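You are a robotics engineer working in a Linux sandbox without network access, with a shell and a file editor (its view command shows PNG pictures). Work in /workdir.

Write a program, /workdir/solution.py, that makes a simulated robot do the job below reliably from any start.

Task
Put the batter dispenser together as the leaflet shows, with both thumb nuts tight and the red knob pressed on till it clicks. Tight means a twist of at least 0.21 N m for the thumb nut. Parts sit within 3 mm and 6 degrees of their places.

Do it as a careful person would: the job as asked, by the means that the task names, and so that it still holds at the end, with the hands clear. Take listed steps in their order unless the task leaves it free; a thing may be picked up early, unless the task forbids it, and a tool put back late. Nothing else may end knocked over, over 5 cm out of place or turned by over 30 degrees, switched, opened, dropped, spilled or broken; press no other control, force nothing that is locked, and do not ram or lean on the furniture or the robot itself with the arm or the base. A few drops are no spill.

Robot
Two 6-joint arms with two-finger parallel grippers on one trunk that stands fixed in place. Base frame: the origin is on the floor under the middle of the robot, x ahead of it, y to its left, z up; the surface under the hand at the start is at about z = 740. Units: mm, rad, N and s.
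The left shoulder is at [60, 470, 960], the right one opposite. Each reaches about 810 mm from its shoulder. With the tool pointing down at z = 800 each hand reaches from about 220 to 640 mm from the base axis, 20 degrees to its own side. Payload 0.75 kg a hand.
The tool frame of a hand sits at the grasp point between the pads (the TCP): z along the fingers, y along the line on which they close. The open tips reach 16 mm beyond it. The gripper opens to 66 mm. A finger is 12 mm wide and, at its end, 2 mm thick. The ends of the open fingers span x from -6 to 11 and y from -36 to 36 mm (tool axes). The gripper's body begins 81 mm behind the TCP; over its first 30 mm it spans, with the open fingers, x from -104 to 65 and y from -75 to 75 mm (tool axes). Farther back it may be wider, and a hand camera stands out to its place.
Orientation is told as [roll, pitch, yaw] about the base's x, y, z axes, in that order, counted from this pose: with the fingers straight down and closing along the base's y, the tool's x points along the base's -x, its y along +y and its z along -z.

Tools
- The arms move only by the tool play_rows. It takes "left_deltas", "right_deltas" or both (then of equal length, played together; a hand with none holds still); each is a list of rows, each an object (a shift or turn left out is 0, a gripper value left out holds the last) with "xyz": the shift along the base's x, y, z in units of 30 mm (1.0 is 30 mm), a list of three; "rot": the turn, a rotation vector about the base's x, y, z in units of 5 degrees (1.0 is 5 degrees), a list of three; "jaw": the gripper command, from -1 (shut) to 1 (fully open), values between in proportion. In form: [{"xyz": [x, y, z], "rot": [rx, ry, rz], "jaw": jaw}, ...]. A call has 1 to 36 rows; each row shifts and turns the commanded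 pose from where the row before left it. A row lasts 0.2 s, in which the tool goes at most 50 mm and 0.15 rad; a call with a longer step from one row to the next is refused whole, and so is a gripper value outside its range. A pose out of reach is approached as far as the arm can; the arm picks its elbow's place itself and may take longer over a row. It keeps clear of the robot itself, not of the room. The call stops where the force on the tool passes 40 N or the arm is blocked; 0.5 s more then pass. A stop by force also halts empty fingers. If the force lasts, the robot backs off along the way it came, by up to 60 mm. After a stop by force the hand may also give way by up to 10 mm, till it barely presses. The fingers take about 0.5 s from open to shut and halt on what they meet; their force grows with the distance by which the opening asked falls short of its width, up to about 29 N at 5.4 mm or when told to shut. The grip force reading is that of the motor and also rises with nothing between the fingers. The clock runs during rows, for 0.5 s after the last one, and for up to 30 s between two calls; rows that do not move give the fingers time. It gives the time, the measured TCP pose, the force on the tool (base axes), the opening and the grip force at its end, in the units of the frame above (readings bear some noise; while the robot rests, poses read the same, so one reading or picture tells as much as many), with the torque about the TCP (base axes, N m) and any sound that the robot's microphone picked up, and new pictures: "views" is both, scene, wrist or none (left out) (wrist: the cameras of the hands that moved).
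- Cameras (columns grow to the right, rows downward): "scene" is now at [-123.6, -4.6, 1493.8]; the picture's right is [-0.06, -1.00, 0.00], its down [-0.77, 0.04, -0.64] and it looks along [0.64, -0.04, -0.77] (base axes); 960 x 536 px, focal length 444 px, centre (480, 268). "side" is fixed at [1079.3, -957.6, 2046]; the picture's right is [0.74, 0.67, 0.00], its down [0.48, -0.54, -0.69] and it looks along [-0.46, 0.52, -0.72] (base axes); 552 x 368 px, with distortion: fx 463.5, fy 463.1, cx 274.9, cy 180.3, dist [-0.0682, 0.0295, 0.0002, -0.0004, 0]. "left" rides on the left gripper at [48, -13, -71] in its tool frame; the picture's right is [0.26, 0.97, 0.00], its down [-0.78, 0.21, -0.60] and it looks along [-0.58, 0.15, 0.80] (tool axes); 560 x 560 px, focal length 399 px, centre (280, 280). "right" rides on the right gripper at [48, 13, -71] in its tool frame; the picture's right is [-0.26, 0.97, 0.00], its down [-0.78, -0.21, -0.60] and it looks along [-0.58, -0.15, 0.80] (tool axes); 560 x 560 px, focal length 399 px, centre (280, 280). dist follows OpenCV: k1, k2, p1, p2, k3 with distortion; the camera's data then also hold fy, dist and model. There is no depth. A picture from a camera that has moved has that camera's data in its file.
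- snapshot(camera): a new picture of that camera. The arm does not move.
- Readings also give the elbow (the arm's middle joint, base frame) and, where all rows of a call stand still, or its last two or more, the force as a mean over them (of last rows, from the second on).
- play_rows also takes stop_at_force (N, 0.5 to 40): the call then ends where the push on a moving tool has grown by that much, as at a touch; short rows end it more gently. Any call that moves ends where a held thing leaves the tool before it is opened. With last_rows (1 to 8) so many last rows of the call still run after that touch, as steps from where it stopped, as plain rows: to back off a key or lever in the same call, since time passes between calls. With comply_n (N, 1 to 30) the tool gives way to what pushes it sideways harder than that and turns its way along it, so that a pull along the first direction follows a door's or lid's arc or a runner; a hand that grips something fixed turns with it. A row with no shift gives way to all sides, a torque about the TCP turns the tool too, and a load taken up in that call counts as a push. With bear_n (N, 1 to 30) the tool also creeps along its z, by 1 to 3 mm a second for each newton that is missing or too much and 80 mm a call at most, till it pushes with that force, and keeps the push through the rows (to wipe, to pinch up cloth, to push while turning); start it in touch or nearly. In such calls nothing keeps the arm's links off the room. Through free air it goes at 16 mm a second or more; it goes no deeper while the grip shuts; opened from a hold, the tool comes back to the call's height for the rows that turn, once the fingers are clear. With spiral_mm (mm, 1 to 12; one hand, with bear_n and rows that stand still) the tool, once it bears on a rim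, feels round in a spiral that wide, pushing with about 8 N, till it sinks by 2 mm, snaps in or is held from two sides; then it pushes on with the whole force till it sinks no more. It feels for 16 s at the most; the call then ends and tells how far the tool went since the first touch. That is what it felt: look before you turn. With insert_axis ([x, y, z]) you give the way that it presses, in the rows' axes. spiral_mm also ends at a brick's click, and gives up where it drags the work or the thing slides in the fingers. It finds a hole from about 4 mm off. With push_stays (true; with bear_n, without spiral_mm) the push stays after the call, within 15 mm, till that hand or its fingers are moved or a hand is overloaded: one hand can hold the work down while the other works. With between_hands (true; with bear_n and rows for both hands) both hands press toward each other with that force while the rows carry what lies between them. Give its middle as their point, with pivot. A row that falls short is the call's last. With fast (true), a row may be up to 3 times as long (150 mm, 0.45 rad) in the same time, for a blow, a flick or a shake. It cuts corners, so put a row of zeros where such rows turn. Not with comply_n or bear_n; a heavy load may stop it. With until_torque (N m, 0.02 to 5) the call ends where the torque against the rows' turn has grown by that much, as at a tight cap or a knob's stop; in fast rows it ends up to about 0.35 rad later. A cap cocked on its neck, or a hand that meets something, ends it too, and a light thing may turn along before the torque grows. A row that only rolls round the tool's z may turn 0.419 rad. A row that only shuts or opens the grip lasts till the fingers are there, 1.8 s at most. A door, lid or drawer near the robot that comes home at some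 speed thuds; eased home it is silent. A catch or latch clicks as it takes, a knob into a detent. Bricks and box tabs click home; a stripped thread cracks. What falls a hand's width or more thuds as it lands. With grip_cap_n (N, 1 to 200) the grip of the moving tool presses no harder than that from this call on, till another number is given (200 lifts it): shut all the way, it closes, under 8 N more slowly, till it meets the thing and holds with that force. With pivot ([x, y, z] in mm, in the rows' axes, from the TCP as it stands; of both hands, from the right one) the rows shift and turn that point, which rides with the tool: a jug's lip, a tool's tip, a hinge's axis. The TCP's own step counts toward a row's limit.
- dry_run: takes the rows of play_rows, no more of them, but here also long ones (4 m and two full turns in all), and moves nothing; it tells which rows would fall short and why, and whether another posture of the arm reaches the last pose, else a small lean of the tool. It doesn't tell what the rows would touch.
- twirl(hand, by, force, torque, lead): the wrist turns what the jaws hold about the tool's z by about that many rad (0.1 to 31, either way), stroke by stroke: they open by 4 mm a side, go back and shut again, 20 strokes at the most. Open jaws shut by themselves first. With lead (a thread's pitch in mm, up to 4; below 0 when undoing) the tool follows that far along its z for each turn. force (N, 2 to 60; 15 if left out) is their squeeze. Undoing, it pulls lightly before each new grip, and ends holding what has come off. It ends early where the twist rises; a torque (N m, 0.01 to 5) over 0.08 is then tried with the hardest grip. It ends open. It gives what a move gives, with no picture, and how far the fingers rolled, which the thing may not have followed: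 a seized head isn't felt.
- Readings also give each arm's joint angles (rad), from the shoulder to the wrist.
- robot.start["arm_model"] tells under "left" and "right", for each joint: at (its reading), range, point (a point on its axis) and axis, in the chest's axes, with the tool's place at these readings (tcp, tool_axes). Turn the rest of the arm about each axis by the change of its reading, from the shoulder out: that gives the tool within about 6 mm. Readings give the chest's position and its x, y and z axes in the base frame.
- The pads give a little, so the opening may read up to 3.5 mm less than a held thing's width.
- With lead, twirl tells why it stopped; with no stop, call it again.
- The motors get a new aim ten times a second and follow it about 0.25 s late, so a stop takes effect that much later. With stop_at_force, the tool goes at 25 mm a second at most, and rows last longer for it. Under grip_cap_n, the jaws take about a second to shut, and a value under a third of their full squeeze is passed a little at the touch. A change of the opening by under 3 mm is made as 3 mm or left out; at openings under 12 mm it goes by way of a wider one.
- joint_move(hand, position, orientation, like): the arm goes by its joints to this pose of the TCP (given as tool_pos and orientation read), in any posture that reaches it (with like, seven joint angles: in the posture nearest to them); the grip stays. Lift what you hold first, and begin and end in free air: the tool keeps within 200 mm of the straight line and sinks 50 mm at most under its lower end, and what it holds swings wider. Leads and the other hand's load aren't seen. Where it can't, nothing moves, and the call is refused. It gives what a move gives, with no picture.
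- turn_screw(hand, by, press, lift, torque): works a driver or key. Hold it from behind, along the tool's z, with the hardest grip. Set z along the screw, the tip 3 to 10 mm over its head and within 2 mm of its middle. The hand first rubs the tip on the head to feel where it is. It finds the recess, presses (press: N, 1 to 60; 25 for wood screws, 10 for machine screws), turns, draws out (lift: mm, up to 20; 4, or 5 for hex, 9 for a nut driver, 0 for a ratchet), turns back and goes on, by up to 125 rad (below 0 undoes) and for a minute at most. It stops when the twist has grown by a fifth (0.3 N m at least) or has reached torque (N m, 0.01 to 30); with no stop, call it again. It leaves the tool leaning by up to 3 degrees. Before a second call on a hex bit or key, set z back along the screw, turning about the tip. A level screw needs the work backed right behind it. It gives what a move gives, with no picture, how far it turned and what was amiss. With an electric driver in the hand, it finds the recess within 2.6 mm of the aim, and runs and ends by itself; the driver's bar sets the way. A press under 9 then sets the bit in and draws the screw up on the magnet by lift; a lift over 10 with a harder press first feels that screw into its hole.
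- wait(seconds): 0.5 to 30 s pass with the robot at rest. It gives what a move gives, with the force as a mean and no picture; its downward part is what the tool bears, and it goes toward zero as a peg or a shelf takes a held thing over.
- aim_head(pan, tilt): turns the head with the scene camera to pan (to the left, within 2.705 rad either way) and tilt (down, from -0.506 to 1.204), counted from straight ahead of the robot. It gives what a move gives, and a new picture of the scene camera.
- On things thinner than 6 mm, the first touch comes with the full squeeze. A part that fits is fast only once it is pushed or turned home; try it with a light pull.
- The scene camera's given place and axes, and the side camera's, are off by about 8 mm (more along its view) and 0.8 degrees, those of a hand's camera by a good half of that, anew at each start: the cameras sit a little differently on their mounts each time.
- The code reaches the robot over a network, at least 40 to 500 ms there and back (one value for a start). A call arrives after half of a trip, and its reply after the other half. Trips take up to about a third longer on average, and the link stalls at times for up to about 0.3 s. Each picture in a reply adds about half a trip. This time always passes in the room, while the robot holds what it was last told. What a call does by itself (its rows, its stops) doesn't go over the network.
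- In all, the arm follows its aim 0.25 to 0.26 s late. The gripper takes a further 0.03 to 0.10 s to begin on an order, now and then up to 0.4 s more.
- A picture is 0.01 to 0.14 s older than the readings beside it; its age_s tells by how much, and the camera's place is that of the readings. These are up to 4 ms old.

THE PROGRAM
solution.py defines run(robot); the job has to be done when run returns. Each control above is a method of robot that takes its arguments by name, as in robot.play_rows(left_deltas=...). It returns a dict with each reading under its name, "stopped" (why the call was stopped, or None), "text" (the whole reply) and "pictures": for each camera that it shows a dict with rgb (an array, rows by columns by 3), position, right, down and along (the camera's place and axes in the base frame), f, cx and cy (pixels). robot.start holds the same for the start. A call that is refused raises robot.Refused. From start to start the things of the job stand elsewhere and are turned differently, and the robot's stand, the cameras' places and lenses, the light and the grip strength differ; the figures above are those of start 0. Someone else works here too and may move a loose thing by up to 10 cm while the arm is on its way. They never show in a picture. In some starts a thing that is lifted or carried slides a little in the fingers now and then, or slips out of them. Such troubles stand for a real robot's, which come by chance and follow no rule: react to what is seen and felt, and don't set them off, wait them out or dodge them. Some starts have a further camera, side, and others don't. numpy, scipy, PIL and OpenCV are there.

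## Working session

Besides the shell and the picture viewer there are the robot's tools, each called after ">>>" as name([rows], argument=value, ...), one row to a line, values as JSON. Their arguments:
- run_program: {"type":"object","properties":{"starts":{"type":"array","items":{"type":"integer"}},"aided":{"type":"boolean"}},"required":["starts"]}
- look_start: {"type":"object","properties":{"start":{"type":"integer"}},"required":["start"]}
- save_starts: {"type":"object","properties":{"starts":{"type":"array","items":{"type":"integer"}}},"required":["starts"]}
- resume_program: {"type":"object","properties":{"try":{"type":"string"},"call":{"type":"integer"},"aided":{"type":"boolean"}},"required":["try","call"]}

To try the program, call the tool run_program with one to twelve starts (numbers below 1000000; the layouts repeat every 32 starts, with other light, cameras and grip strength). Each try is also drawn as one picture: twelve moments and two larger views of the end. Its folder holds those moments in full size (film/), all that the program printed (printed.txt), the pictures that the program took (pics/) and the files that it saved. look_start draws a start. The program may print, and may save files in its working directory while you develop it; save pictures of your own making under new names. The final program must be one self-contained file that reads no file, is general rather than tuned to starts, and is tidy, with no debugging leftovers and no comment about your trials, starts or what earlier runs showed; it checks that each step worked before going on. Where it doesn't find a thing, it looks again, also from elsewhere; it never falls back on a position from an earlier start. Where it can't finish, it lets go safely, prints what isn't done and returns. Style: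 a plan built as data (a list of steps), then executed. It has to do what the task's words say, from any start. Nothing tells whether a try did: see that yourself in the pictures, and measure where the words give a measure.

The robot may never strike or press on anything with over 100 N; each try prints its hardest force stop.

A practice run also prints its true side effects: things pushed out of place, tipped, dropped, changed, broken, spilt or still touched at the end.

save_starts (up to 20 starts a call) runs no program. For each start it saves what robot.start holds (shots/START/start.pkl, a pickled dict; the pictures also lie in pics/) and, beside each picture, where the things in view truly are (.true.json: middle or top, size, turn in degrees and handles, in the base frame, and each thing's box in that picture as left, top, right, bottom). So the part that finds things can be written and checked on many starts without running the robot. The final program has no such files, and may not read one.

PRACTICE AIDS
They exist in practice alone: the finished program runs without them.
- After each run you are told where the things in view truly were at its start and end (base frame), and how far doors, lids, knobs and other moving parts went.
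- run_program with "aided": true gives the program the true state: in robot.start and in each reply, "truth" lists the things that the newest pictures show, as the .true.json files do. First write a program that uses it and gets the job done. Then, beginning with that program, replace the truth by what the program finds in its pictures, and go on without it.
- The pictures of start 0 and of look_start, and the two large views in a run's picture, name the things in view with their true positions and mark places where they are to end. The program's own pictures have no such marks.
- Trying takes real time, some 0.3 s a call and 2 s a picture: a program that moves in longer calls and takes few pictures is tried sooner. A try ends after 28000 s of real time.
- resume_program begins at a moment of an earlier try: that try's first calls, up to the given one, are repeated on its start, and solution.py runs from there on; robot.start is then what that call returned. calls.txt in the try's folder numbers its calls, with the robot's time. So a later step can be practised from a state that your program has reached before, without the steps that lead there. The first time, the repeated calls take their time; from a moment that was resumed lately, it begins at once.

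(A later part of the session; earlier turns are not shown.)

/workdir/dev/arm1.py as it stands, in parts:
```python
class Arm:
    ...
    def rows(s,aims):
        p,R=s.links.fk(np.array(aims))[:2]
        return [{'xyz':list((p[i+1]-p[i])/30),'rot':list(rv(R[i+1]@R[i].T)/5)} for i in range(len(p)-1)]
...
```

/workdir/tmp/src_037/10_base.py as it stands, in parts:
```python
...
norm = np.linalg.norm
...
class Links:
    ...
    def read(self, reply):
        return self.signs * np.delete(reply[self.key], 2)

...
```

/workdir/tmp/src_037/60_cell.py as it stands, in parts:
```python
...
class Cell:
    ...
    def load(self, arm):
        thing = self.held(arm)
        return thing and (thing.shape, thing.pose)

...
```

```bash
cd /workdir; cat src/55_kinds.py | sed -n 1,121p; cat > tmp/ringts.py <<'E'
import pickle,glob,sys,numpy as np
for r in sorted(glob.glob(sys.argv[1])):
    L=pickle.load(open(r+'/log.pkl','rb')); last={}; prev=None; out=[]
    for i,d in enumerate(L):
        for t in d.get('truth') or []: last[t['name']]=t
        if all(k in last for k in('portion ring','dispenser base','valve rod','coil spring')):
            b=np.array(last['dispenser base']['centre'][:2]); g=np.array(last['portion ring']['centre'])
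            if np.linalg.norm(g[:2]-b)<8 and g[2]<890:
                s=' '.join(','.join(str(int(v)) for v in np.array(last[n]['centre'][:2])-b) for n in('valve rod','coil spring','portion ring'))+f' z{int(g[2])}'
                if s!=prev: out.append(f'[{i}] {s}')
                prev=s
    print(r[-8:],' | '.join(out[:4]+['...']+out[-1:]))
E
python3 tmp/ringts.py 'runs/036_*'; grep "sits ring\|sits spring" runs/036_*/notes.txt | cut -c10-110
```

```text
# ---------------------------------------------------------------- the parts, and how they are held

PAD = np.array([4.0, 0.0, 8.0])
ROUND = np.arange(0, 360, 15)
LEANS = np.r_[np.arange(-40, 81, 10), np.arange(90, 301, 15)]


def holds(points, headings=ROUND, leans=LEANS, short=0.0):
    """Tool poses, in a part's frame, whose pads' middle is at one of its points, or `short` of it."""
    points = [(0, 0, point) if np.isscalar(point) else point for point in points]
    return np.array([frame(point, pointing(heading, lean)) @ frame(-PAD - short * UP)
                     for point in points for heading in headings for lean in leans])


def rests(shape, ways):
    """Poses of a shape that lies on a level top, its middle over the origin.

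    Each way is a roll about its x axis, and the step and the span of its headings.
    """
    turns = np.array([spin(heading) @ turn([roll, 0, 0]) for roll, step, span in ways for heading in range(0, span, step)])
    places = -turns @ shape.middle
    places[:, 2] = -(turns[:, 2] @ shape.skin.T).min(1)
    return frame(places, turns)


class Kind:
    """A sort of part: its shape, how it may be held, and the turns that leave it looking the same.

    `grips` are the good ones, those with the very fingertips, and those across its corners. It mostly lies
    in the `usual` ways (see rests), after a fall also in the `fallen` ones, and is set down in the `stable` ones.
    Between the pads it may sit askew by about `rock` degrees about the tool's x and z.
    """

    def __init__(self, shape, width, grips, usual, fallen, stable, turns=ROUND, flips=False, force=200, spare=14, rock=(1, 1)):
        self.shape, self.width, self.force, self.rock, self.opening = shape, width, force, rock, min(66, width + spare)
        self.usual, self.fallen = rests(shape, usual), rests(shape, usual + fallen)
        self.stable = [rests(shape, [way]) for way in stable]
        self.turns = frame(R=spin(np.array(turns, float)))
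        if flips:
            self.turns = np.vstack([self.turns, self.turns @ frame(2 * shape.middle, about(0, np.pi))])
        every, balls = np.vstack(grips), hand_balls(self.opening)
        free = (cKDTree(shape.skin).query(carry(every, balls[:, :3]))[0] - balls[:, 3]).min(1) > 1.5
        self.grips, self.costs = every[free], np.repeat([0, 1.5, 4][:len(grips)], [len(some) for some in grips])[free]


RIM = np.vstack([holds([spin(a) @ [54.2, 0, 96]], [a - 90, a + 90], LEANS[:13])
                 for a in np.outer([1, -1], np.arange(36, 145, 18)).flat])
ALONG_BAR = holds([(x, 0, 9) for x in (-40, -20, 0, 20, 40)], [0, 180])
ASKEW = np.vstack([frame(4 * UP, turn([roll, 0, 0])) @ raised(ALONG_BAR, -4) for roll in (-16, 16)])
UPRIGHT, UPENDED, LEANING, ON_SIDE, LAID = (0, 1, 1), (180, 1, 1), (22, 45, 360), (90, 15, 360), (90, 45, 360)
KINDS = {
    "base": Kind(BASE, 22, [holds([(SPAN, 0, 28)], [0], [0])], [(0, 4, 180)], [], [], [0, 180]),
    "funnel": Kind(FUNNEL, 3, [RIM], [(0, 8, 180)], [(180, 8, 180), (57, 10, 360)], [(0, 45, 180), (180, 45, 180)],
                   [0, 180], spare=22, rock=(2.6, 2.6)),
    "bar": Kind(BAR, 26, [ALONG_BAR, raised(ALONG_BAR, 3), ASKEW], [(0, 4, 180), (28, 4, 360)], [(90, 4, 180)],
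                [(0, 30, 180)], [0, 180], flips=True, spare=11, rock=(3.5, 1)),
    "post": Kind(POST, 12, [holds([75, 95, 115], ROUND[::6]), holds([75, 95], ROUND[::6], short=6)],
                 [(0, 30, 90)], [(90, 5, 360)], [(0, 45, 90), LAID], ROUND[::6], rock=(0.6, 0.6)),
    "rod": Kind(ROD, 8, [holds([108, 122])], [UPRIGHT], [(87, 6, 360)], [(87, 45, 360)]),
    "cup": Kind(CUP, 52, [holds([16])], [UPRIGHT, (12, 45, 360)], [UPENDED, ON_SIDE], [UPRIGHT, LAID], force=14),
    "knob": Kind(KNOB, 30, [holds([12]), holds([12], short=4)],
                 [UPRIGHT, LEANING, UPENDED, ON_SIDE], [(150, 45, 360)], [UPRIGHT, LAID]),
    "ring": Kind(RING, 27, [holds([12]), holds([10], short=4)],
                 [UPRIGHT, LEANING, (90, 15, 180)], [], [UPRIGHT, LAID], flips=True),
    "nut": Kind(NUT, 27, [holds([12]), holds([12], short=4)],
                [UPRIGHT, (36, 30, 360), UPENDED, ON_SIDE], [(158, 45, 360)], [UPRIGHT, LAID]),
    "spring": Kind(SPRING, 15, [holds([20]), holds([17], short=5)],
                   [UPRIGHT, (90, 15, 180)], [(72, 20, 360)], [UPRIGHT, LAID], flips=True, force=14),
}
KIT = [["base"], ["funnel", "bar"], ["post", "post", "rod", "cup"], ["knob", "ring", "nut", "nut"], ["spring"]]


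def loose_guess(shape, pose, shift, tilt, rise):
    """A guess for a thing lying about: good to `shift` mm, `rise` mm in height, and turns that move its ends by `tilt` mm."""
    offsets = (shape.corners - shape.middle) @ pose[:3, :3].T
    levers = np.sqrt((offsets ** 2).sum(1, keepdims=True) - offsets ** 2).max(0)
    return Guess(shape, pose, np.r_[shift, shift, rise, np.degrees(tilt / np.maximum(levers, 18))])


class Thing:
    """One part, and where it is: at `pose` in the room, at `pose` in the hand of `arm`, or not known.

    It was taken with `grip`, or found lying in `views`, or is mounted on its `host`.
    """

    def __init__(self, name):
        self.name, self.kind, self.shape = name, KINDS[name], KINDS[name].shape
        self.pose = self.arm = self.grip = self.host = self.last_seen = None
        self.views, self.score, self.missed = [], 0, False

    @property
    def world(self):
        return self.pose if self.arm is None else self.arm.tool @ self.pose

    @property
    def centre(self):
        return carry(self.world, self.kind.shape.middle)

    def guess(self, scale=1.0):
        """A guess at its pose that allows for `scale` times the usual straying."""
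        if self.arm is not None:
            return self.held_guess(scale)
        if self.name == "base":
            return Guess(self.shape, self.pose, [scale, scale, 0.7, 0.15, 0.15, 0.4 * scale], (0, 0, 0))
        if self.name == "rod" and self.host:
            seated = raised(self.pose, carry(self.host.pose, ROD_SEAT)[2] - self.pose[2, 3])
            return Guess(self.shape, seated, [min(scale, 2)] * 2 + [0.8, scale, scale, 0.1], (0, 0, 12))
        return loose_guess(self.shape, self.pose, 2 * scale, scale, 1.5 if self.views or self.host else 1.5 * scale)

    def held_guess(self, scale):
        """It can slide and swivel between the pads, but these keep it centred and square."""
        (roll, twist), gripped = np.multiply(self.kind.rock, scale ** 0.5), self.pose @ self.grip
        spread = [scale, 0.7 * twist, scale, roll, 1.2 + 1.2 * scale, twist]
        guess = Guess(self.shape, self.pose, spread, carry(inverse(self.pose), PAD), self.arm)
        squaring = np.degrees(np.cross(gripped[:3, 1], [0, 1, 0]))
        guess.first = guess.nudged(self.pose, np.r_[0, -carry(gripped, PAD)[1], 0, squaring])
        return guess

    def lose(self):
        self.last_seen, self.pose, self.arm, self.host, self.views = self.centre, None, None, None, []
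start121 [398] 0,0 0,0 0,-1 z884 | [402] 0,0 0,0 0,0 z877 | [454] 0,0 1,0 0,0 z877 | [456] 0,0 0,0 0,0 z877 | ... | [898] 0,-1 1,-2 1,-2 z877
start142 [401] -1,-1 0,-1 0,-1 z885 | [404] -1,-1 0,-1 -1,-1 z877 | [430] 0,0 0,-1 -1,-1 z877 | [438] -1,-1 0,-1 -1,-1 z877 | ... | [901] -1,0 -1,-1 -2,-1 z877
_start33 [344] 1,-1 0,-1 0,-1 z885 | [348] 1,-1 0,-1 0,-1 z877 | [388] 1,-1 1,-1 1,-1 z877 | [390] 1,-1 0,-1 0,-1 z877 | ... | [832] 0,0 0,0 -1,1 z877
_start44 ...
_start54 [336] 1,0 1,1 1,1 z885 | [340] 1,0 1,1 1,1 z877 | [379] 1,0 1,1 1,0 z877 | [381] 1,0 1,0 1,0 z877 | ... | [803] 1,1 2,1 2,2 z877
_start62 [317] 0,-1 1,0 2,1 z884 | [319] 0,-1 1,0 2,1 z883 | [320] 0,-1 1,0 1,1 z877 | [331] 0,0 0,1 -1,2 z877 | ... | [817] -1,-1 -2,0 -2,1 z877
_start64 [358] 1,1 0,1 -1,1 z883 | [360] 1,1 0,1 -1,0 z882 | [362] 1,1 0,1 -1,1 z877 | [414] 1,1 0,0 -1,0 z877 | ... | [900] 1,0 1,-1 0,-2 z877
_start67 [310] 1,0 0,0 0,0 z885 | [313] 1,0 0,0 0,0 z877 | [344] 0,0 -1,0 -1,0 z877 | [346] 0,0 -1,1 -1,0 z877 | ... | [786] 1,0 1,0 0,0 z877
_start82 [302] -1,1 -1,0 -1,0 z883 | [304] -1,1 -1,0 0,0 z883 | [306] -1,1 -1,0 0,0 z884 | [308] -1,0 -1,0 -1,-1 z877 | ... | [767] -1,1 -1,0 -3,0 z877
_start87 [334] 0,-1 0,0 -1,1 z883 | [338] 0,-1 0,0 -1,1 z877 | [367] 0,-1 -1,0 -2,1 z877 | [369] 0,-1 0,0 -1,1 z877 | ... | [790] 2,1 1,1 1,2 z877
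_start90 [311] 1,-1 0,0 1,0 z882 | [314] 1,-1 0,0 0,0 z877 | [363] 0,-1 0,0 0,0 z877 | [370] 0,-1 0,0 0,1 z877 | ... | [836] 1,0 1,1 2,2 z877
_start91 [331] 0,-1 0,0 0,-1 z885 | [335] 0,-1 0,0 0,-1 z877 | [363] 0,-1 0,0 1,-1 z877 | [369] 0,-1 0,0 0,-1 z877 | ... | [957] -1,0 -1,0 -1,-1 z877
start121/notes.txt:[339] sits spring True [ 0.03  1.29  6.18  0.34  0.66 -0.  ]
start121/notes.txt:[345] sits spring True [-0.62  0.22 -1.15  0.01 -2.15  0.  ]
start121/notes.txt:[401] sits ring True [ 0.36 -1.21  6.22  0.05  0.15 -0.08]
start121/notes.txt:[405] sits ring True [-0.44 -0.06 -0.06  0.08  0.08 -0.  ]
start142/notes.txt:[367] sits spring True [ 0.03  0.66  6.29 -0.3   0.14 -0.07]
start142/notes.txt:[371] sits spring True [ 0.23 -0.34 -0.91  0.28 -0.03 -0.01]
start142/notes.txt:[403] sits ring True [ 0.45 -0.67  7.06 -0.38 -0.02 -0.19]
start142/notes.txt:[407] sits ring True [ 0.15  0.37 -0.62  1.05 -1.81  0.  ]
start33/notes.txt:[304] sits spring True [-0.34 -0.61  6.97 -0.97 -0.17  0.04]
start33/notes.txt:[308] sits spring True [-0.16  0.17 -0.51 -0.27  0.58  0.  ]
start33/notes.txt:[347] sits ring True [-0.65  0.35  8.68 -2.15  1.75  0.04]
start33/notes.txt:[352] sits ring True [-0.39 -0.45 -0.67 -1.35 -1.48  0.04]
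start54/notes.txt:[290] sits spring True [-0.12  0.87  4.49  2.82  1.09 -0.12]
start54/notes.txt:[295] sits spring True [-0.08  0.76 -1.08  0.93  0.03  0.06]
start54/notes.txt:[339] sits ring True [ 0.06  0.5   7.95 -1.55  2.14 -0.31]
start54/notes.txt:[343] sits ring True [ 0.11  0.53 -0.3   1.94 -0.14 -0.05]
start62/notes.txt:[277] sits spring True [-0.88 -0.83  5.55 -1.06  0.86  0.06]
start62/notes.txt:[281] sits spring True [ 0.48  0.34 -1.76  0.33 -1.4  -0.07]
start62/notes.txt:[319] sits ring True [ 1.2   1.67  6.31  0.74 -0.14  0.19]
start62/notes.txt:[324] sits ring True [ 0.51  2.03 -0.3   1.95  0.61 -0.1 ]
start64/notes.txt:[303] sits spring True [ 0.42  0.09  6.82  0.85 -1.09 -0.1 ]
start64/notes.txt:[310] sits spring True [-1.28 -0.53 -1.42 -1.56  0.9  -0.01]
start64/notes.txt:[361] sits ring True [-2.01 -0.37  5.25 -0.4   0.15 -0.06]
start64/notes.txt:[366] sits ring True [-1.26 -0.17 -0.32  0.47 -1.69  0.13]
start67/notes.txt:[275] sits spring True [ 0.02 -0.61  7.24 -0.17 -0.16 -0.36]
start67/notes.txt:[280] sits spring True [ 0.9   0.1  -1.17  0.28 -1.5   0.08]
start67/notes.txt:[312] sits ring True [-0.71 -0.23  7.7   1.05  2.01 -0.14]
start67/notes.txt:[317] sits ring True [-0.14 -0.03 -0.41 -0.24 -1.46 -0.05]
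start82/notes.txt:[270] sits spring True [-0.6  -0.52  6.72 -0.31  0.39  0.08]
start82/notes.txt:[274] sits spring True [-0.09 -1.21 -0.92 -1.5  -0.31 -0.  ]
start82/notes.txt:[307] sits ring True [ 0.4  -0.89  5.94  0.41  0.   -0.05]
start82/notes.txt:[312] sits ring True [ 0.17 -1.77 -0.09  1.08 -0.96  0.03]
start87/notes.txt:[294] sits spring True [-0.45  0.19  6.83 -1.1   0.86  0.05]
start87/notes.txt:[299] sits spring True [-1.08 -0.28 -0.34  0.28  1.51 -0.02]
start87/notes.txt:[337] sits ring True [-0.66  1.11  5.07  0.47  0.04  0.11]
start87/notes.txt:[342] sits ring True [-1.1   1.57 -0.16  0.71 -0.29  0.  ]
start90/notes.txt:[279] sits spring True [ 0.32  1.28 10.33  1.25 -0.68  0.19]
start90/notes.txt:[285] sits spring True [ 1.34  0.15 -1.6   0.47 -2.55  0.01]
start90/notes.txt:[313] sits ring True [ 0.19  0.07  3.98  0.63  0.07 -0.12]
start90/notes.txt:[317] sits ring True [-0.26  0.75 -0.52 -0.78 -1.1  -0.04]
start91/notes.txt:[278] sits spring True [ 0.09 -0.18  8.38 -0.08 -0.48  0.07]
start91/notes.txt:[282] sits spring True [-0.51  0.7  -0.98  0.98 -1.17 -0.08]
start91/notes.txt:[334] sits ring True [-0.31 -0.48  7.43 -1.77  2.41  0.02]
start91/notes.txt:[338] sits ring True [ 0.27 -0.19 -0.05  0.67 -0.43 -0.02]
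```

```bash
cd /workdir; cat > tmp/ringts.py <<'E'
import pickle,glob,sys,re,numpy as np
for r in sorted(glob.glob(sys.argv[1])):
    L=pickle.load(open(r+'/log.pkl','rb')); last={}; S=[]
    done=[(int(re.match(r'\[(\d+)\]',l)[1]),l.split('DONE')[1].strip()) for l in open(r+'/notes.txt') if 'DONE' in l]
    for i,d in enumerate(L):
        for t in d.get('truth') or []: last[t['name']]=t
        S.append(dict(last))
    out=[]
    for i,n in done:
        s=S[i]
        if any(k in n for k in('ring on','bar','nut','knob')) and 'portion ring' in s:
            b=np.array(s['dispenser base']['centre'][:2])
            out.append(' '.join(','.join('%2d'%v for v in np.array(s[n]['centre'][:2])-b) for n in('valve rod','portion ring'))+' y%4d'%s['portion ring']['yaw'])
    print(r[-3:],' | '.join(out))
E
echo "     ring | bar | nut1 | tight1 | nut2 | tight2 | knob | (rod, ring, ring yaw)"; python3 tmp/ringts.py 'runs/03[56]_*' | cut -c1-150
```

```text
     ring | bar | nut1 | tight1 | nut2 | tight2 | knob | (rod, ring, ring yaw)
110 -1, 0 -111,-109 y-133 | -1, 0 -2, 0 y-166
t48  1, 1 -193,-175 y  15 |  1, 1  1, 0 y -57 |  0, 1  1, 1 y -57 | -1, 0 -3, 1 y -61 |  1, 0  0, 0 y -60 |  1, 0  0, 0 y -60 |  0,-1 -1, 0 y -61 |  0
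t49  0, 0 -256,-297 y 174 |  0, 0  1,-1 y -81 |  0, 0  2,-1 y -81 |  0, 0  1,-1 y -81 |  0, 0 -1, 2 y -77 | -1, 0 -1, 1 y -77 | -1, 0  1, 0 y -77 | -1
t50 
t52  1, 1 -156,-131 y  79 |  0, 1  0, 2 y 136 |  0, 0  1, 1 y 136 |  0, 0  0, 1 y 136 |  0, 0  0, 2 y 139 |  0, 0  0, 2 y 139 | -1,-1 -1, 1 y 139 |  0
t53  1,-1 -110,-169 y -80 |  1,-1  1, 0 y -59 |  1,-1  1,-1 y -59 |  0,-1  1, 0 y -59 | -1, 0 -1, 2 y -60 | -1, 0 -1, 2 y -59 |  0,-1  0, 1 y -59 |  0
t55 -1, 0 136,-269 y-159 | -1, 0 -3, 0 y -85 | -1, 0 -2, 0 y -85 | -1, 0 -3, 0 y -85 | -1, 1 -1, 0 y -85 | -1, 1 -1, 0 y -85 |  0, 1 -1, 0 y -85 |  0,
t56  1,-1 -185,-78 y -76 |  1, 0  0, 1 y-150 |  1, 0  0, 0 y-150 |  1, 0  0, 1 y-150 |  0, 0 -2, 0 y-132 |  0, 0 -2, 0 y-132 |  0, 0 -2, 0 y-133 |  0,
t58 
t59  1, 0 -183,-107 y-154 |  1, 0  1, 0 y-100 |  1, 0  3, 0 y-100 |  0, 0  2, 1 y-100 |  0, 1  1, 1 y-102 |  0, 1  1, 1 y-102 | -1, 0  0, 0 y-101 | -1
t60  0,-1 107,-34 y  82 |  0,-1 -1,-1 y  27 |  0, 0 -1,-1 y  27 |  0, 0 -1,-1 y  27 | -1, 0 -2,-1 y  27 | -1, 0 -2,-1 y  27 | -1, 0 -3,-2 y  27 | -1, 
t63  0, 0 -216,-41 y 174 |  0, 0  0, 2 y  89 |  0, 0  0, 2 y  89 |  0, 1  0, 2 y  89 | -1, 0  0, 0 y  90 |  0, 0  0, 0 y  90 | -1, 0  0, 0 y  90 | -1,
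121  0, 0 -177,-101 y -29 |  0, 0  0, 0 y  15 |  0, 0  0, 0 y  15 |  0, 0  0, 0 y  15 |  0, 0  1, 0 y  16 |  0, 0  0, 0 y  16 |  0, 0  1,-1 y  16 |  0
142 -1,-1 -109,-110 y-133 | -1,-1 -1,-1 y-152 |  0,-1 -1,-1 y-152 |  0,-1  0,-1 y-152 |  0, 0 -2,-2 y-151 |  0,-1 -2,-2 y-151 |  0, 0 -2,-2 y-150 |  0
t33  1,-1 117,-131 y -80 |  1,-1  0,-1 y -74 |  1,-1  0,-1 y -74 |  1,-1  0, 0 y -74 |  0, 1  0, 1 y -75 |  0, 1  0, 1 y -75 |  1, 0  0, 1 y -74 |  1,
t44 
t54  1, 1 -162,-199 y -35 |  1, 0  1, 1 y-134 |  1, 0  1, 0 y-134 |  1, 0  1, 0 y-134 |  1, 1  1, 3 y-132 |  0, 1  1, 3 y-132 |  1, 1  2, 2 y-132 |  1
t62  0,-1 -195,13 y-174 |  0,-1  1, 1 y 151 |  0, 0 -1, 2 y 145 |  0, 0 -1, 2 y 145 | -1, 0 -1, 2 y 142 | -1, 0 -2, 2 y 142 | -1,-1 -2, 1 y 142 | -1,-
t64  1, 1 -13,-295 y -40 |  1, 1 -1, 1 y  98 |  1, 0 -1, 0 y  98 |  1, 0 -1, 0 y  98 |  0, 0 -1, 0 y  96 |  0, 0 -1, 0 y  96 |  1,-1  0,-1 y  96 |  1,
t67  1, 0 -189,-37 y  81 |  1, 0  0, 0 y  53 |  0, 0 -1, 0 y  53 | -1, 0 -2, 0 y  53 |  0, 1 -1, 1 y  53 |  0, 1 -1, 1 y  53 |  1, 0  0, 0 y  53 |  1,
t82 -1, 0 239,-279 y -33 | -1, 0 -1,-1 y  -1 |  0, 1 -1,-1 y  -1 |  0, 1 -1,-1 y  -1 |  0, 1 -1, 0 y   0 |  0, 1 -1, 0 y   0 | -1, 1 -3, 0 y  -1 | -1,
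t87  0,-1 136,-269 y-159 |  0,-1 -1, 1 y -96 |  0,-1 -1, 1 y -96 |  0,-1 -1, 1 y -96 |  1, 1  0, 3 y -97 |  1, 1  0, 3 y -97 |  2, 1  1, 3 y -96 |  2,
t90  1,-1 -94,139 y 150 |  1,-1  0, 0 y 111 |  1,-1  0, 0 y 111 |  1,-1  0, 0 y 111 |  0, 1  0, 2 y 114 |  1, 1  0, 2 y 114 |  0, 0  0, 2 y 114 |  1, 
t91 -1,-2 -196,-162 y-154 |  0,-1  0,-1 y -77 | -1,-1  0,-1 y -77 |  0,-1  0,-1 y -77 | -1, 0 -1, 0 y -72 | -1, 0 -1, 0 y -72 | -2, 0 -1, 0 y -73 | -1
```

```bash
cd /workdir; python3 - <<'E'
import glob,re
for r in sorted(glob.glob('runs/036_*')):
    lines=open(r+'/notes.txt').read().split('\n'); lean=None; T=[]
    for l in lines:
        if ' stroke ' in l: lean=l.split()[2:]
        m=re.match(r'\[(\d+)\] turn (\S+) (\S+) (\S+) \[(.*?)\] ?(.*)',l)
        if m: T.append((int(m[1]),float(m[3]),float(m[4]),float(m[5].split()[2]),m[6][:12]))
        if 'DONE tighten' in l:
            print(r[-3:],lean,'turns %.1f'%(sum(t[1] for t in T)/360),' | '.join(f'{t[1]:.0f}d lim{t[2]} tz{t[3]:.2f} {t[4]}' for t in T[-4:]),T[-1][0]); T=[]
E
sed -n '/def grip/,/^    def [a-z]*(/p' src/40_arm.py | head -30
```

```text
121 ['left', '9', '0.0'] turns 6.1 19d lim0.14 tz-0.01 stopped in r | 7d lim0.25 tz-0.06 stopped in r | 3d lim0.14 tz-0.19 stopped in r | 3d lim0.25 tz-0.02 stopped in r 656
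121 ['right', '9', '10.0'] turns 6.1 15d lim0.14 tz-0.18 stopped in r | 28d lim0.25 tz-0.03 stopped in r | 2d lim0.14 tz-0.30 stopped in r | 2d lim0.25 tz-0.19 stopped in r 843
142 ['left', '9', '30.0'] turns 6.9 49d lim0.14 tz-0.22 stopped in r | 15d lim0.25 tz0.03 stopped in r | 1d lim0.14 tz-0.29 stopped in r | 14d lim0.25 tz0.00 stopped in r 664
142 ['left', '9', '20.0'] turns 6.2 2d lim0.14 tz-0.31 stopped in r | 24d lim0.25 tz-0.20 stopped in r | 2d lim0.14 tz-0.27 stopped in r | 1d lim0.25 tz-0.17 stopped in r 852
t33 ['left', '9', '10.0'] turns 6.3 116d lim0.14 tz0.07 stopped in r | 1d lim0.25 tz0.07 stopped in r | 3d lim0.14 tz-0.06 stopped in r | 2d lim0.25 tz0.08 stopped in r 593
t33 ['right', '9', '0.0'] turns 6.1 18d lim0.14 tz-0.24 stopped in r | 11d lim0.25 tz-0.12 stopped in r | 3d lim0.14 tz-0.30 stopped in r | 1d lim0.25 tz-0.08 stopped in r 773
t54 ['left', '9', '0.0'] turns 6.1 11d lim0.14 tz-0.11 stopped in r | 26d lim0.25 tz0.06 stopped in r | 3d lim0.14 tz-0.15 stopped in r | 2d lim0.25 tz0.11 stopped in r 559
t54 ['right', '9', '10.0'] turns 6.0 4d lim0.14 tz-0.25 stopped in r | 2d lim0.25 tz-0.17 stopped in r | 2d lim0.14 tz-0.26 stopped in r | 3d lim0.25 tz-0.07 stopped in r 745
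t62 ['right', '8', '40.0'] turns 6.0 49d lim0.14 tz-0.02 stopped in r | 6d lim0.25 tz-0.11 stopped in r | 9d lim0.14 tz-0.15 stopped in r | 3d lim0.25 tz0.01 stopped in r 593
t62 ['right', '9', '0.0'] turns 6.1 11d lim0.14 tz-0.26 stopped in r | 13d lim0.25 tz-0.06 stopped in r | 2d lim0.14 tz-0.29 stopped in r | 14d lim0.25 tz-0.09 stopped in r 769
t64 ['left', '9', '20.0'] turns 6.2 6d lim0.14 tz-0.09 stopped in r | 29d lim0.25 tz0.23  | 2d lim0.14 tz-0.09 stopped in r | 5d lim0.25 tz-0.05 stopped in r 640
t64 ['right', '9', '30.0'] turns 6.2 7d lim0.14 tz-0.33 stopped in r | 28d lim0.25 tz0.29  | 1d lim0.14 tz-0.29 stopped in r | 7d lim0.25 tz-0.30 stopped in r 822
t67 ['left', '9', '20.0'] turns 6.1 11d lim0.14 tz-0.06 stopped in r | 1d lim0.25 tz0.02 stopped in r | 13d lim0.14 tz-0.06 stopped in r | 1d lim0.25 tz0.00 stopped in r 534
t67 ['right', '9', '30.0'] turns 6.1 0d lim0.14 tz-0.30 stopped in r | 1d lim0.25 tz-0.16 stopped in r | 1d lim0.14 tz-0.35 stopped in r | 1d lim0.25 tz-0.04 stopped in r 723
t82 ['left', '9', '0.0'] turns 6.3 97d lim0.14 tz-0.17 stopped in r | 13d lim0.25 tz0.08 stopped in r | 3d lim0.14 tz-0.31 stopped in r | 13d lim0.25 tz0.10 stopped in r 524
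t82 ['right', '9', '10.0'] turns 6.2 1d lim0.14 tz-0.26 stopped in r | 1d lim0.25 tz-0.04 stopped in r | 2d lim0.14 tz-0.28 stopped in r | 2d lim0.25 tz-0.08 stopped in r 711
t87 ['right', '9', '0.0'] turns 6.3 93d lim0.14 tz-0.17 stopped in r | 17d lim0.25 tz0.01 stopped in r | 2d lim0.14 tz-0.15 stopped in r | 2d lim0.25 tz0.00 stopped in r 569
t87 ['right', '9', '0.0'] turns 6.1 10d lim0.14 tz-0.07 stopped in r | 12d lim0.25 tz0.02 stopped in r | 3d lim0.14 tz-0.25 stopped in r | 3d lim0.25 tz0.00 stopped in r 738
t90 ['left', '9', '10.0'] turns 6.1 14d lim0.14 tz-0.02 stopped in r | 16d lim0.25 tz-0.02 stopped in r | 3d lim0.14 tz-0.25 stopped in r | 14d lim0.25 tz-0.05 stopped in r 588
t90 ['right', '9', '0.0'] turns 6.1 9d lim0.14 tz-0.13 stopped in r | 14d lim0.25 tz-0.16 stopped in r | 2d lim0.14 tz-0.26 stopped in r | 11d lim0.25 tz-0.03 stopped in r 768
t91 ['right', '4', '40.0'] turns 6.1 36d lim0.14 tz-0.18 stopped in r | 2d lim0.25 tz0.00 stopped in r | 2d lim0.14 tz-0.19 stopped in r | 4d lim0.25 tz0.06 stopped in r 720
t91 ['right', '9', '10.0'] turns 6.2 2d lim0.14 tz-0.26 stopped in r | 29d lim0.25 tz0.19  | 4d lim0.14 tz-0.37 stopped in r | 5d lim0.25 tz-0.08 stopped in r 901
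    def grip(self, opening, force=200):
        """Opens or shuts the fingers; gives the opening that they come to."""
        rows = [{"jaw": opening / 33 - 1}] + [{}] * (2 if force == 200 else 6)
        self.bench.call("play_rows", **{self.name + "_deltas": rows}, grip_cap_n=force)
        return self.opening

    def look(self):
```

```bash
cd /workdir; cat > solution.py <<'E'
import numpy as np
def run(robot):
    s=robot.start
    hand=min(('left','right'),key=lambda h:abs(s[h+'_gripper_width']-44))
    p=np.array(s[hand+'_tool_pos'])
    def nuts():
        T=robot.snapshot(camera=hand).get('truth',[])
        return [(t['centre'],t['yaw']) for t in T if 'nut' in t['name'] and np.linalg.norm(np.array(t['centre'])-p)<50]
    print(hand,s[hand+'_gripper_width'],nuts())
    for torque in (0.15,0.21,0.25,0.32,0.45):
        r=robot.twirl(hand=hand,by=1.0,force=40,torque=torque,lead=1.0)
        txt=' '.join(l for l in r['text'].split('\n') if not l.startswith(('left_','right_','chest','head','time')))
        print(torque,txt[:330],nuts())
E
```

```text
(no output)
```

>>> resume_program(try="036_start82", call=526, aided=true)

```text
start 82: the program ran to its end; ended at 1572 s after 11 calls; force stops 0; side effects: none; picture: runs/038_start82/film.png
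truly, at the start (base frame, mm): dispenser base middle [403.0, 22.0, 759.0], turned -88.0 degrees; drip catcher middle [263.0, 335.0, 757.0], turned 35.0 degrees; square post middle [530.0, -145.0, 829.0], turned -90.0 degrees; square post middle [530.0, -220.0, 829.0], turned -90.0 degrees; batter funnel middle [505.0, 235.0, 800.0], turned -90.0 degrees; valve rod middle [435.0, -220.0, 815.0], turned -90.0 degrees; coil spring middle [532.0, 99.0, 755.0], turned 176.0 degrees; portion ring middle [642.0, -257.0, 749.0], turned -33.0 degrees; bridge bar middle [287.0, 20.0, 753.0], turned -81.0 degrees; thumb nut middle [383.0, 181.0, 756.0], turned -63.0 degrees; thumb nut middle [247.0, 251.0, 748.0], turned -119.0 degrees; lift knob middle [277.0, -167.0, 759.0], turned 73.0 degrees; number ball middle [315.0, 415.0, 762.0], turned -90.0 degrees; number ball middle [370.0, 443.0, 762.0], turned -90.0 degrees; upper globe half middle [510.0, 455.0, 785.0], turned -90.0 degrees; number ball middle [315.0, 470.0, 762.0], turned -90.0 degrees
truly, at the end (base frame, mm): dispenser base middle [403.0, 22.0, 759.0], turned -88.0 degrees; drip catcher middle [403.0, 22.0, 767.0], turned -83.0 degrees; square post middle [400.0, 100.0, 835.0], turned 1.0 degrees; square post middle [406.0, -56.0, 835.0], turned 2.0 degrees; batter funnel middle [403.0, 23.0, 846.0], turned -88.0 degrees; valve rod middle [403.0, 23.0, 863.0], turned -86.0 degrees; coil spring middle [403.0, 22.0, 883.0], turned -176.0 degrees; portion ring middle [403.0, 22.0, 877.0], turned -1.0 degrees; bridge bar middle [403.0, 23.0, 903.0], turned -88.0 degrees; thumb nut middle [383.0, 181.0, 756.0], turned -63.0 degrees; thumb nut middle [400.0, 100.0, 915.0], turned 53.0 degrees; lift knob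 middle [277.0, -167.0, 759.0], turned 73.0 degrees; batter dispenser leaflet middle [691.0, 25.0, 873.0], turned -90.0 degrees; number ball middle [315.0, 415.0, 762.0], turned -90.0 degrees; number ball middle [370.0, 443.0, 762.0], turned -90.0 degrees; upper globe half middle [510.0, 455.0, 785.0], turned -90.0 degrees
left 44.2 [([400.0, 100.0, 915.0], 66.0)]
0.15 fingers rolled: 0.087 strokes: 2 stopped: the twist at the wrist rose to the torque asked for [([400.0, 100.0, 915.0], 68.0)]
0.21 fingers rolled: 0.07 strokes: 2 stopped: the twist at the wrist rose to the torque asked for [([400.0, 100.0, 915.0], 61.0)]
0.25 fingers rolled: 0.0 strokes: 2 stopped: the twist at the wrist rose to the torque asked for [([400.0, 100.0, 915.0], 55.0)]
0.32 fingers rolled: 0.052 strokes: 2 stopped: the twist at the wrist rose to the torque asked for [([400.0, 100.0, 915.0], 54.0)]
0.45 fingers rolled: 0.995 strokes: 3 [([400.0, 100.0, 915.0], 53.0)]
```

```bash
cd /workdir; grep " turn " runs/036_start82/notes.txt | sed -n 14,24p | cut -c1-170; python3 - <<'E'
import pickle,collections,re,glob
L=pickle.load(open('runs/036_start82/log.pkl','rb'))
for i in range(500,528):
    d=L[i]; kw=d['kw']; rows=kw.get('left_deltas') or []
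    print(i,d['control'],len(rows),{k:v for k,v in kw.items() if 'deltas' not in k},rows[0].get('jaw') if rows else '',d['left_gripper_width'],d['left_wrist_torque'],round(d['left_orientation'][2]*57.3,1),(d['stopped'] or '')[:150])
C=collections.Counter()
for f in glob.glob('runs/036_*/log.pkl'):
    for d in pickle.load(open(f,'rb')):
        if 'until_torque' in d['kw'] and d['stopped']: C[(d['kw']['until_torque'],re.sub(r'[\d.]+','#',d['stopped'])[:140])]+=1
print(C)
E
```

```text
[481] turn 26.4 119.67 0.14 [-0.23  0.    0.08] 
[487] turn 26.4 119.53 0.14 [-0.31 -0.08  0.04] 
[492] turn 26.4 119.52 0.14 [-0.25 -0.03  0.04] 
[497] turn 26.4 119.6 0.14 [-0.26  0.02  0.04] 
[503] turn 26.4 119.55 0.14 [0.22 0.37 0.07] 
[509] turn 26.4 97.07 0.14 [ 0.24  0.09 -0.17] stopped in row 19 (left hand): the torque grew by the amount
[514] turn 26.4 13.27 0.25 [0.45 0.09 0.08] stopped in row 12 (left hand): the torque grew by the amount
[519] turn 26.8 3.44 0.14 [ 0.1   0.05 -0.31] stopped in row 3 (left hand): the torque grew by the amount 
[524] turn 26.8 12.53 0.25 [ 0.42 -0.02  0.1 ] stopped in row 12 (left hand): the torque grew by the amount
[573] turn 26.4 119.49 0.14 [ 0.04 -0.04  0.04] 
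[579] turn 26.4 119.88 0.14 [ 0.28 -0.33  0.09] 
500 play_rows 5 {} None 44.2 [-0.19, -0.04, -0.01] 2.7 
501 play_rows 5 {} None 44.2 [0.11, 0.19, 0.03] 2.8 
502 play_rows 3 {'grip_cap_n': 200} -1.0 26.4 [-0.27, -0.12, 0.02] 2.8 
503 play_rows 28 {'until_torque': 0.14} None 26.4 [0.22, 0.37, 0.07] -116.8 
504 play_rows 3 {'grip_cap_n': 200} 0.33333333333333326 44.2 [0.24, 0.06, -0.01] -116.8 
505 play_rows 28 {} None 44.2 [-0.07, -0.18, 0.02] 2.9 
506 play_rows 4 {} None 44.2 [-0.22, -0.04, 0.02] 2.9 
507 play_rows 5 {} None 44.2 [0.08, 0.22, 0.0] 2.9 
508 play_rows 3 {'grip_cap_n': 200} -1.0 26.4 [-0.36, -0.12, 0.02] 2.9 
509 play_rows 28 {'until_torque': 0.14} None 26.4 [0.24, 0.09, -0.17] -94.1 stopped in row 19 (left hand): the torque grew by the amount asked; the commanded pose is now the measured one
510 play_rows 3 {'grip_cap_n': 200} 0.33333333333333326 44.2 [0.19, 0.05, -0.09] -93.8 
511 play_rows 24 {} None 44.2 [0.2, 0.05, 0.0] 3.5 
512 play_rows 5 {} None 44.2 [-0.07, 0.05, -0.03] 2.8 
513 play_rows 3 {'grip_cap_n': 200} -1.0 26.4 [-0.13, -0.12, 0.04] 2.8 
514 play_rows 25 {'until_torque': 0.25} None 26.4 [0.45, 0.09, 0.08] -10.4 stopped in row 12 (left hand): the torque grew by the amount asked; the commanded pose is now the measured one
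515 play_rows 3 {'grip_cap_n': 200} 0.33333333333333326 44.2 [0.19, 0.09, -0.02] -10.8 
516 play_rows 10 {} None 44.2 [-0.1, -0.12, 0.03] 2.6 
517 play_rows 5 {} None 44.2 [0.21, 0.03, -0.01] 3.0 
518 play_rows 3 {'grip_cap_n': 200} -1.0 26.8 [-0.33, -0.14, 0.02] 3.0 
519 play_rows 28 {'until_torque': 0.14} None 26.4 [0.1, 0.05, -0.31] -0.4 stopped in row 3 (left hand): the torque grew by the amount asked; the commanded pose is now the measured one
520 play_rows 3 {'grip_cap_n': 200} 0.33333333333333326 43.6 [0.23, 0.08, -0.04] 1.2 
521 play_rows 6 {} None 43.6 [0.16, -0.02, -0.12] 4.9 
522 play_rows 7 {} None 43.6 [-0.23, -0.04, 0.03] 2.8 
523 play_rows 3 {'grip_cap_n': 200} -1.0 26.8 [0.49, 0.12, -0.02] 2.8 
524 play_rows 25 {'until_torque': 0.25} None 26.2 [0.42, -0.02, 0.1] -9.9 stopped in row 12 (left hand): the torque grew by the amount asked; the commanded pose is now the measured one
525 play_rows 3 {'grip_cap_n': 200} 0.33333333333333326 44.2 [0.21, 0.08, -0.01] -9.8 
526 play_rows 10 {} None 44.2 [-0.07, -0.01, -0.02] 2.5 
527 play_rows 9 {} None 44.2 [0.06, -0.07, 0.01] 2.5 
Counter({(0.14, 'stopped in row # (right hand): the torque grew by the amount asked; the commanded pose is now the measured one'): 33, (0.25, 'stopped in row # (right hand): the torque grew by the amount asked; the commanded pose is now the measured one'): 26, (0.14, 'stopped in row # (left hand): the torque grew by the amount asked; the commanded pose is now the measured one'): 23, (0.25, 'stopped in row # (left hand): the torque grew by the amount asked; the commanded pose is now the measured one'): 19})
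```

```bash
cd /workdir; sed -n 1,191p src/40_arm.py
```

```text
# ---------------------------------------------------------------- moving an arm

class Arm:
    """One arm, moved to true poses in spite of its errors, sag and friction.

    `error` holds the joints' zero errors (degrees), the nudge of the camera on its mount and that
    of the shoulder, six values each. `aim` is the command that the joints are held to. How far they
    trail it is learnt on the way, in `lag`: each joint's friction (6) and sag (6). `doubt` is the covariance
    of these, of the aim's error as a nudge of the tool (6) and of what else each joint is off by (6).
    """

    ERROR_SPREAD = np.array([0.7, 0.5, 0.5, 2.3, 2.3, 2.5, 3.2, 3.2, 3.2, 0.3, 0.3, 0.3, 1, 1, 1, 0.15, 0.15, 0.01])

    def __init__(self, bench, name):
        self.bench, self.name, self.links = bench, name, Links(bench.reply, name)
        self.error, self.stand = np.zeros(18), np.eye(4)
        self.lag = np.array([3, 13, 6.5, 2, 2.5, 3, -20, -6, 0, -7, -3, -13])
        self.doubt = np.diag(np.r_[1.5, 3, 2, 1, 1, 1, [5] * 6, [0] * 6, [2] * 6] ** 2)
        self.restart()

    @property
    def other(self):
        return next(arm for arm in self.bench.arms if arm is not self)

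    @property
    def q(self):
        return self.links.read(self.bench.reply)

    @property
    def tool(self):
        return self.place(self.q)

    @property
    def opening(self):
        return float(self.reading("gripper_width"))

    def reading(self, what):
        return np.array(self.bench.reply[f"{self.name}_{what}"])

    @property
    def root(self):
        return self.stand @ nudge(frame(self.links.shoulder), self.error[12:]) @ frame(-self.links.shoulder)

    @property
    def rest(self):
        """Where the tool waits, out of the other arm's way."""
        side = np.sign(self.links.shoulder[1])
        return self.stand @ frame([290, 410 * side, 1030], pointing(-15 * side, 10))

    def place(self, q):
        """The tool's true pose at these joint readings."""
        return self.root @ self.links.pose(q + np.radians(self.error[:6]))

    def camera(self, q, mount):
        return self.place(q) @ nudge(mount, self.error[6:12])

    def joints(self, T):
        return self.links.joints(inverse(self.root) @ T) - np.radians(self.error[:6])

    def trailing(self, q, way):
        """The matrix that takes the values told in `doubt` to the joints' lag (mrad) when they come to q by `way`."""
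        T, elbow, wrist, fore = self.links.chain(q)
        shoulder, level, R = self.links.shoulder, about(2, q[0])[:, 1], T[:3, :3]
        axes = np.array([UP, level, level, fore[:, 2], (fore @ about(2, q[3]))[:, 1], R[:, 2]])
        levers = T[:3, 3] - np.array([shoulder, shoulder, elbow, wrist, wrist, wrist])
        back = np.linalg.inv(np.vstack([np.cross(axes, levers).T, axes.T]))
        links, sag = [unit(elbow - shoulder), fore[:, 2], R[:, 2]], np.zeros((6, 6))
        for k, (joint, link) in enumerate([(1, 0), (1, 1), (1, 2), (2, 1), (2, 2), (3, 2)]):
            sag[joint, k] = -np.cross(axes[joint], links[link])[2]
        return np.c_[np.diag(way), sag, 1000 * back[:, :3], back[:, 3:] @ R, np.eye(6)]

    def aim_for(self, q, way):
        return q + self.trailing(q, way)[:, :12] @ self.lag / 1000

    def reachable(self, path):
        if self.links.room(np.array(path)).min() < -0.06:
            raise Trouble(f"the {self.name} arm does not reach")
        return path

    def play(self, path, opening=None, pressing=False, **options):
        """Runs along a path of joint readings; tells whether it got to the end unstopped."""
        start = last = self.q
        aims, way = [self.aim], np.zeros(6)
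        for q in path:
            moves = abs(q - last) > 8e-4
            way, last = np.where(moves, np.sign(q - last), way), np.where(moves, q, last)
            aims.append(np.where(moves, self.aim_for(q, way), aims[-1]))
        peak = aims[-1]
        aims += [peak, peak, peak - 0.8 * way * self.lag[:6] / 1000]
        self.aim = aims[-1]
        if not self.send(self.links.pose(aims), opening, options):
            self.restart()
            return False
        moved = norm(self.q - start)
        self.doubt += np.diag(np.r_[[0] * 12, [0.1 + 0.5 * moved] * 3, [0] * 3, [0.3 + 3 * moved] * 6] ** 2)
        if not pressing and way.any():
            self.learn(peak, way)
        return True

    def learn(self, aim, way):
        """Betters `lag` and `aim` by where the joints have got to on their `way` to an aim, as a Kalman filter does."""
        every = self.trailing(self.q, way)
        H = every[way != 0]
        gain = self.doubt @ H.T @ np.linalg.inv(H @ self.doubt @ H.T + 2 ** 2 * np.eye(len(H)))
        change = gain @ (1000 * (aim - self.aim_for(self.q, way)))[way != 0]
        self.lag, self.aim = self.lag + change[:12], self.aim - every[:, 12:] @ change[12:] / 1000
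        self.lag[:6] = np.clip(self.lag[:6], 0.5, 20)
        self.doubt -= gain @ H @ self.doubt

    def send(self, poses, opening, options):
        """Commands the moves from each pose to the next, a row each where that will do; tells whether all were made."""
        rows = []
        for a, b in zip(poses, poses[1:]):
            step = gap(b, a) / np.repeat([30, 5], 3)
            count = int(max(norm(step[:3]), norm(step[3:])) / 1.6) + 1
            rows += [{"xyz": list(step[:3] / count), "rot": list(step[3:] / count)} for _ in range(count)]
        if opening is not None:
            rows[0]["jaw"] = opening / 33 - 1
        for first in range(0, len(rows), 36):
            reply = self.bench.call("play_rows", **{self.name + "_deltas": rows[first:first + 36]}, **options)
            if reply["stopped"] or "out of reach" in reply["text"]:
                return False
        return True

    def restart(self):
        """At the start, and after a stop, the arm is held about where it is."""
        self.aim = self.aim_for(self.q, np.zeros(6))
        self.doubt[12:18, 12:18] += np.diag(np.array([2.5, 2.5, 3, 8, 8, 8]) ** 2)

    def follow(self, waypoints, step=30.0, **options):
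        """Runs through joint waypoints in rows of `step` mm, shorter at the ends and where the arm is stretched."""
        waypoints = np.vstack([self.q, self.reachable(waypoints)])
        marks = np.linspace(0, len(waypoints) - 1, 12 * (len(waypoints) - 1) + 1)
        fine = np.array([np.interp(marks, np.arange(len(waypoints)), q) for q in waypoints.T]).T
        poses = self.links.pose(fine)
        turns = Rotation.from_matrix(poses[1:, :3, :3] @ np.swapaxes(poses[:-1, :3, :3], 1, 2)).magnitude()
        folds = abs(np.diff(fine[:, 2])) / np.minimum(fine[1:, 2], 1.3) ** 2
        far = np.r_[0, np.cumsum(np.max([norm(np.diff(poses[:, :3, 3], axis=0), axis=1), 300 * turns, 330 * folds], 0))]
        left = [0.0]
        while left[-1] < far[-1]:
            left.append(left[-1] + min(step, 1.5 + left[-1], 8 + (far[-1] - left[-1]) / 2))
        path = np.array([np.interp(far[-1] - np.array(left[-2::-1] or left), far, q) for q in fine.T]).T
        return self.play(path, **options)

    def line(self, start, end):
        """Joint readings along the straight way between two tool poses."""
        way = gap(end, start)
        count = int(max(norm(way[:3]) / 15, norm(way[3:]) / 4)) + 1
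        return self.joints(np.array([nudge(start, way * (i + 1) / count) for i in range(count)]))

    def slide(self, T, step=20.0, **options):
        return self.follow(self.line(self.tool, T), step, **options)

    def settle(self, T, within=0.6, tries=4):
        """Goes to T in free air and corrects what friction leaves."""
        for _ in range(tries):
            miss = gap(self.tool, T)
            if max(norm(miss[:2]), abs(miss[2]) / 2, norm(miss[3:])) < within:
                return
            self.slide(T)

    def grip(self, opening, force=200):
        """Opens or shuts the fingers; gives the opening that they come to."""
        rows = [{"jaw": opening / 33 - 1}] + [{}] * (2 if force == 200 else 6)
        self.bench.call("play_rows", **{self.name + "_deltas": rows}, grip_cap_n=force)
        return self.opening

    def look(self):
        self.bench.call("snapshot", camera=self.name)
        return View(self.bench.reply, self)


class Bench:
    """The robot, its latest readings and its two arms."""

    def __init__(self, robot):
        self.robot, self.reply, self.sounds = robot, dict(robot.start), []
        self.arms = [Arm(self, name) for name in HANDS]
        for arm in self.arms:
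            arm.first_view = View(self.reply, arm)

    def call(self, control, **arguments):
        try:
            reply = getattr(self.robot, control)(**arguments)
        except self.robot.Refused as refusal:
            raise Trouble(f"the robot refused: {refusal}") from refusal
        self.reply = {**self.reply, "stopped": None, **reply}
        if reply.get("heard"):
            self.sounds.append(reply["heard"])
            note("HEARD", reply["heard"])
        return self.reply
```

```bash
cd /workdir; cat > solution.py <<'E'
import numpy as np
def run(robot):
    s=robot.start
    hand=min(('left','right'),key=lambda h:abs(s[h+'_gripper_width']-44))
    p=np.array(s[hand+'_tool_pos']); key=hand+'_deltas'
    def true():
        T=robot.snapshot(camera='scene').get('truth',[])+robot.snapshot(camera=hand).get('truth',[])
        near=lambda n,r:next((int(t['yaw']) for t in T if n in t['name'] and np.linalg.norm((np.array(t['centre'])-p)[:2])<r),None)
        return near('nut',40),near('post',40),near('dispenser base',120)
    print(hand,true())
    for cycle in range(2):
        r=robot.play_rows(**{key:[{'jaw':-1},{},{}]}); n=24 if cycle==0 else 14; out=[]
        for k in range(n):
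            y=r[hand+'_orientation'][2]
            r=robot.play_rows(**{key:[{'rot':[0,0,-0.25]}]*2},pivot=[-4*np.cos(y),-4*np.sin(y),0])
            out.append(f"{np.degrees(r[hand+'_orientation'][2]):.0f}/{r[hand+'_wrist_torque'][2]:.2f}/{true()}".replace(' ','')+(r.get('heard') or ''))
        print(' '.join(out))
        robot.play_rows(**{key:[{'jaw':0.333},{},{}]}); print('let go',true())
        y=r[hand+'_orientation'][2]
        robot.play_rows(**{key:[{'rot':[0,0,0.5]}]*n},pivot=[-4*np.cos(y),-4*np.sin(y),0])
E
```

```text
(no output)
```

>>> resume_program(try="036_start82", call=507, aided=true)

```text
start 82: the program ran to its end; ended at 1529 s after 126 calls; force stops 0; side effects: none; picture: runs/039_start82/film.png
truly, at the start (base frame, mm): dispenser base middle [403.0, 22.0, 759.0], turned -88.0 degrees; drip catcher middle [263.0, 335.0, 757.0], turned 35.0 degrees; square post middle [530.0, -145.0, 829.0], turned -90.0 degrees; square post middle [530.0, -220.0, 829.0], turned -90.0 degrees; batter funnel middle [505.0, 235.0, 800.0], turned -90.0 degrees; valve rod middle [435.0, -220.0, 815.0], turned -90.0 degrees; coil spring middle [532.0, 99.0, 755.0], turned 176.0 degrees; portion ring middle [642.0, -257.0, 749.0], turned -33.0 degrees; bridge bar middle [287.0, 20.0, 753.0], turned -81.0 degrees; thumb nut middle [383.0, 181.0, 756.0], turned -63.0 degrees; thumb nut middle [247.0, 251.0, 748.0], turned -119.0 degrees; lift knob middle [277.0, -167.0, 759.0], turned 73.0 degrees; number ball middle [315.0, 415.0, 762.0], turned -90.0 degrees; number ball middle [370.0, 443.0, 762.0], turned -90.0 degrees; upper globe half middle [510.0, 455.0, 785.0], turned -90.0 degrees; number ball middle [315.0, 470.0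, 762.0], turned -90.0 degrees
truly, at the end (base frame, mm): dispenser base middle [403.0, 22.0, 759.0], turned -88.0 degrees; drip catcher middle [403.0, 22.0, 767.0], turned -83.0 degrees; square post middle [400.0, 100.0, 835.0], turned 1.0 degrees; square post middle [406.0, -55.0, 835.0], turned 2.0 degrees; batter funnel middle [403.0, 23.0, 846.0], turned -88.0 degrees; valve rod middle [403.0, 23.0, 863.0], turned -87.0 degrees; coil spring middle [402.0, 23.0, 883.0], turned -176.0 degrees; portion ring middle [402.0, 23.0, 877.0], turned -1.0 degrees; bridge bar middle [404.0, 23.0, 903.0], turned -88.0 degrees; thumb nut middle [383.0, 181.0, 756.0], turned -63.0 degrees; thumb nut middle [400.0, 100.0, 915.0], turned 79.0 degrees; lift knob middle [277.0, -167.0, 759.0], turned 73.0 degrees; batter dispenser leaflet middle [691.0, 25.0, 873.0], turned -90.0 degrees; number ball middle [315.0, 415.0, 762.0], turned -90.0 degrees; number ball middle [370.0, 443.0, 762.0], turned -90.0 degrees; upper globe half middle [510.0, 455.0, 785.0], turned -90.0 degrees
left (171, 0, -88)
1/0.01/(169,1,-88) -2/0.07/(166,0,-88) -4/0.02/(164,0,-88) -7/0.04/(161,0,-88) -9/0.06/(158,0,-88) -12/0.02/(156,0,-88) -14/0.01/(153,0,-88) -17/0.07/(151,0,-88) -19/0.10/(149,0,-88) -21/0.09/(146,0,-88) -24/0.05/(144,0,-88) -26/0.08/(141,0,-88) -29/0.07/(139,0,-88) -32/0.07/(136,0,-88) -34/0.08/(133,0,-88) -36/0.04/(131,0,-88) -39/0.09/(128,0,-88) -41/0.10/(126,1,-88) -44/0.12/(124,1,-88) -46/0.07/(121,1,-88) -49/0.10/(119,1,-88) -52/0.06/(116,0,-88) -54/0.09/(114,0,-88) -56/0.07/(111,0,-88)
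let go (112, 2, -88)
1/0.02/(110,0,-88) -2/0.05/(107,0,-88) -4/0.06/(105,0,-88) -6/0.08/(102,0,-88) -9/0.10/(100,0,-88) -12/0.09/(97,0,-88) -14/0.11/(95,0,-88) -16/0.12/(92,0,-88) -19/0.16/(90,0,-88) -21/0.18/(88,0,-88) -24/0.15/(85,0,-88) -26/0.20/(83,0,-88) -29/0.22/(80,0,-88) -31/0.17/(78,0,-88)
let go (79, 1, -88)
```

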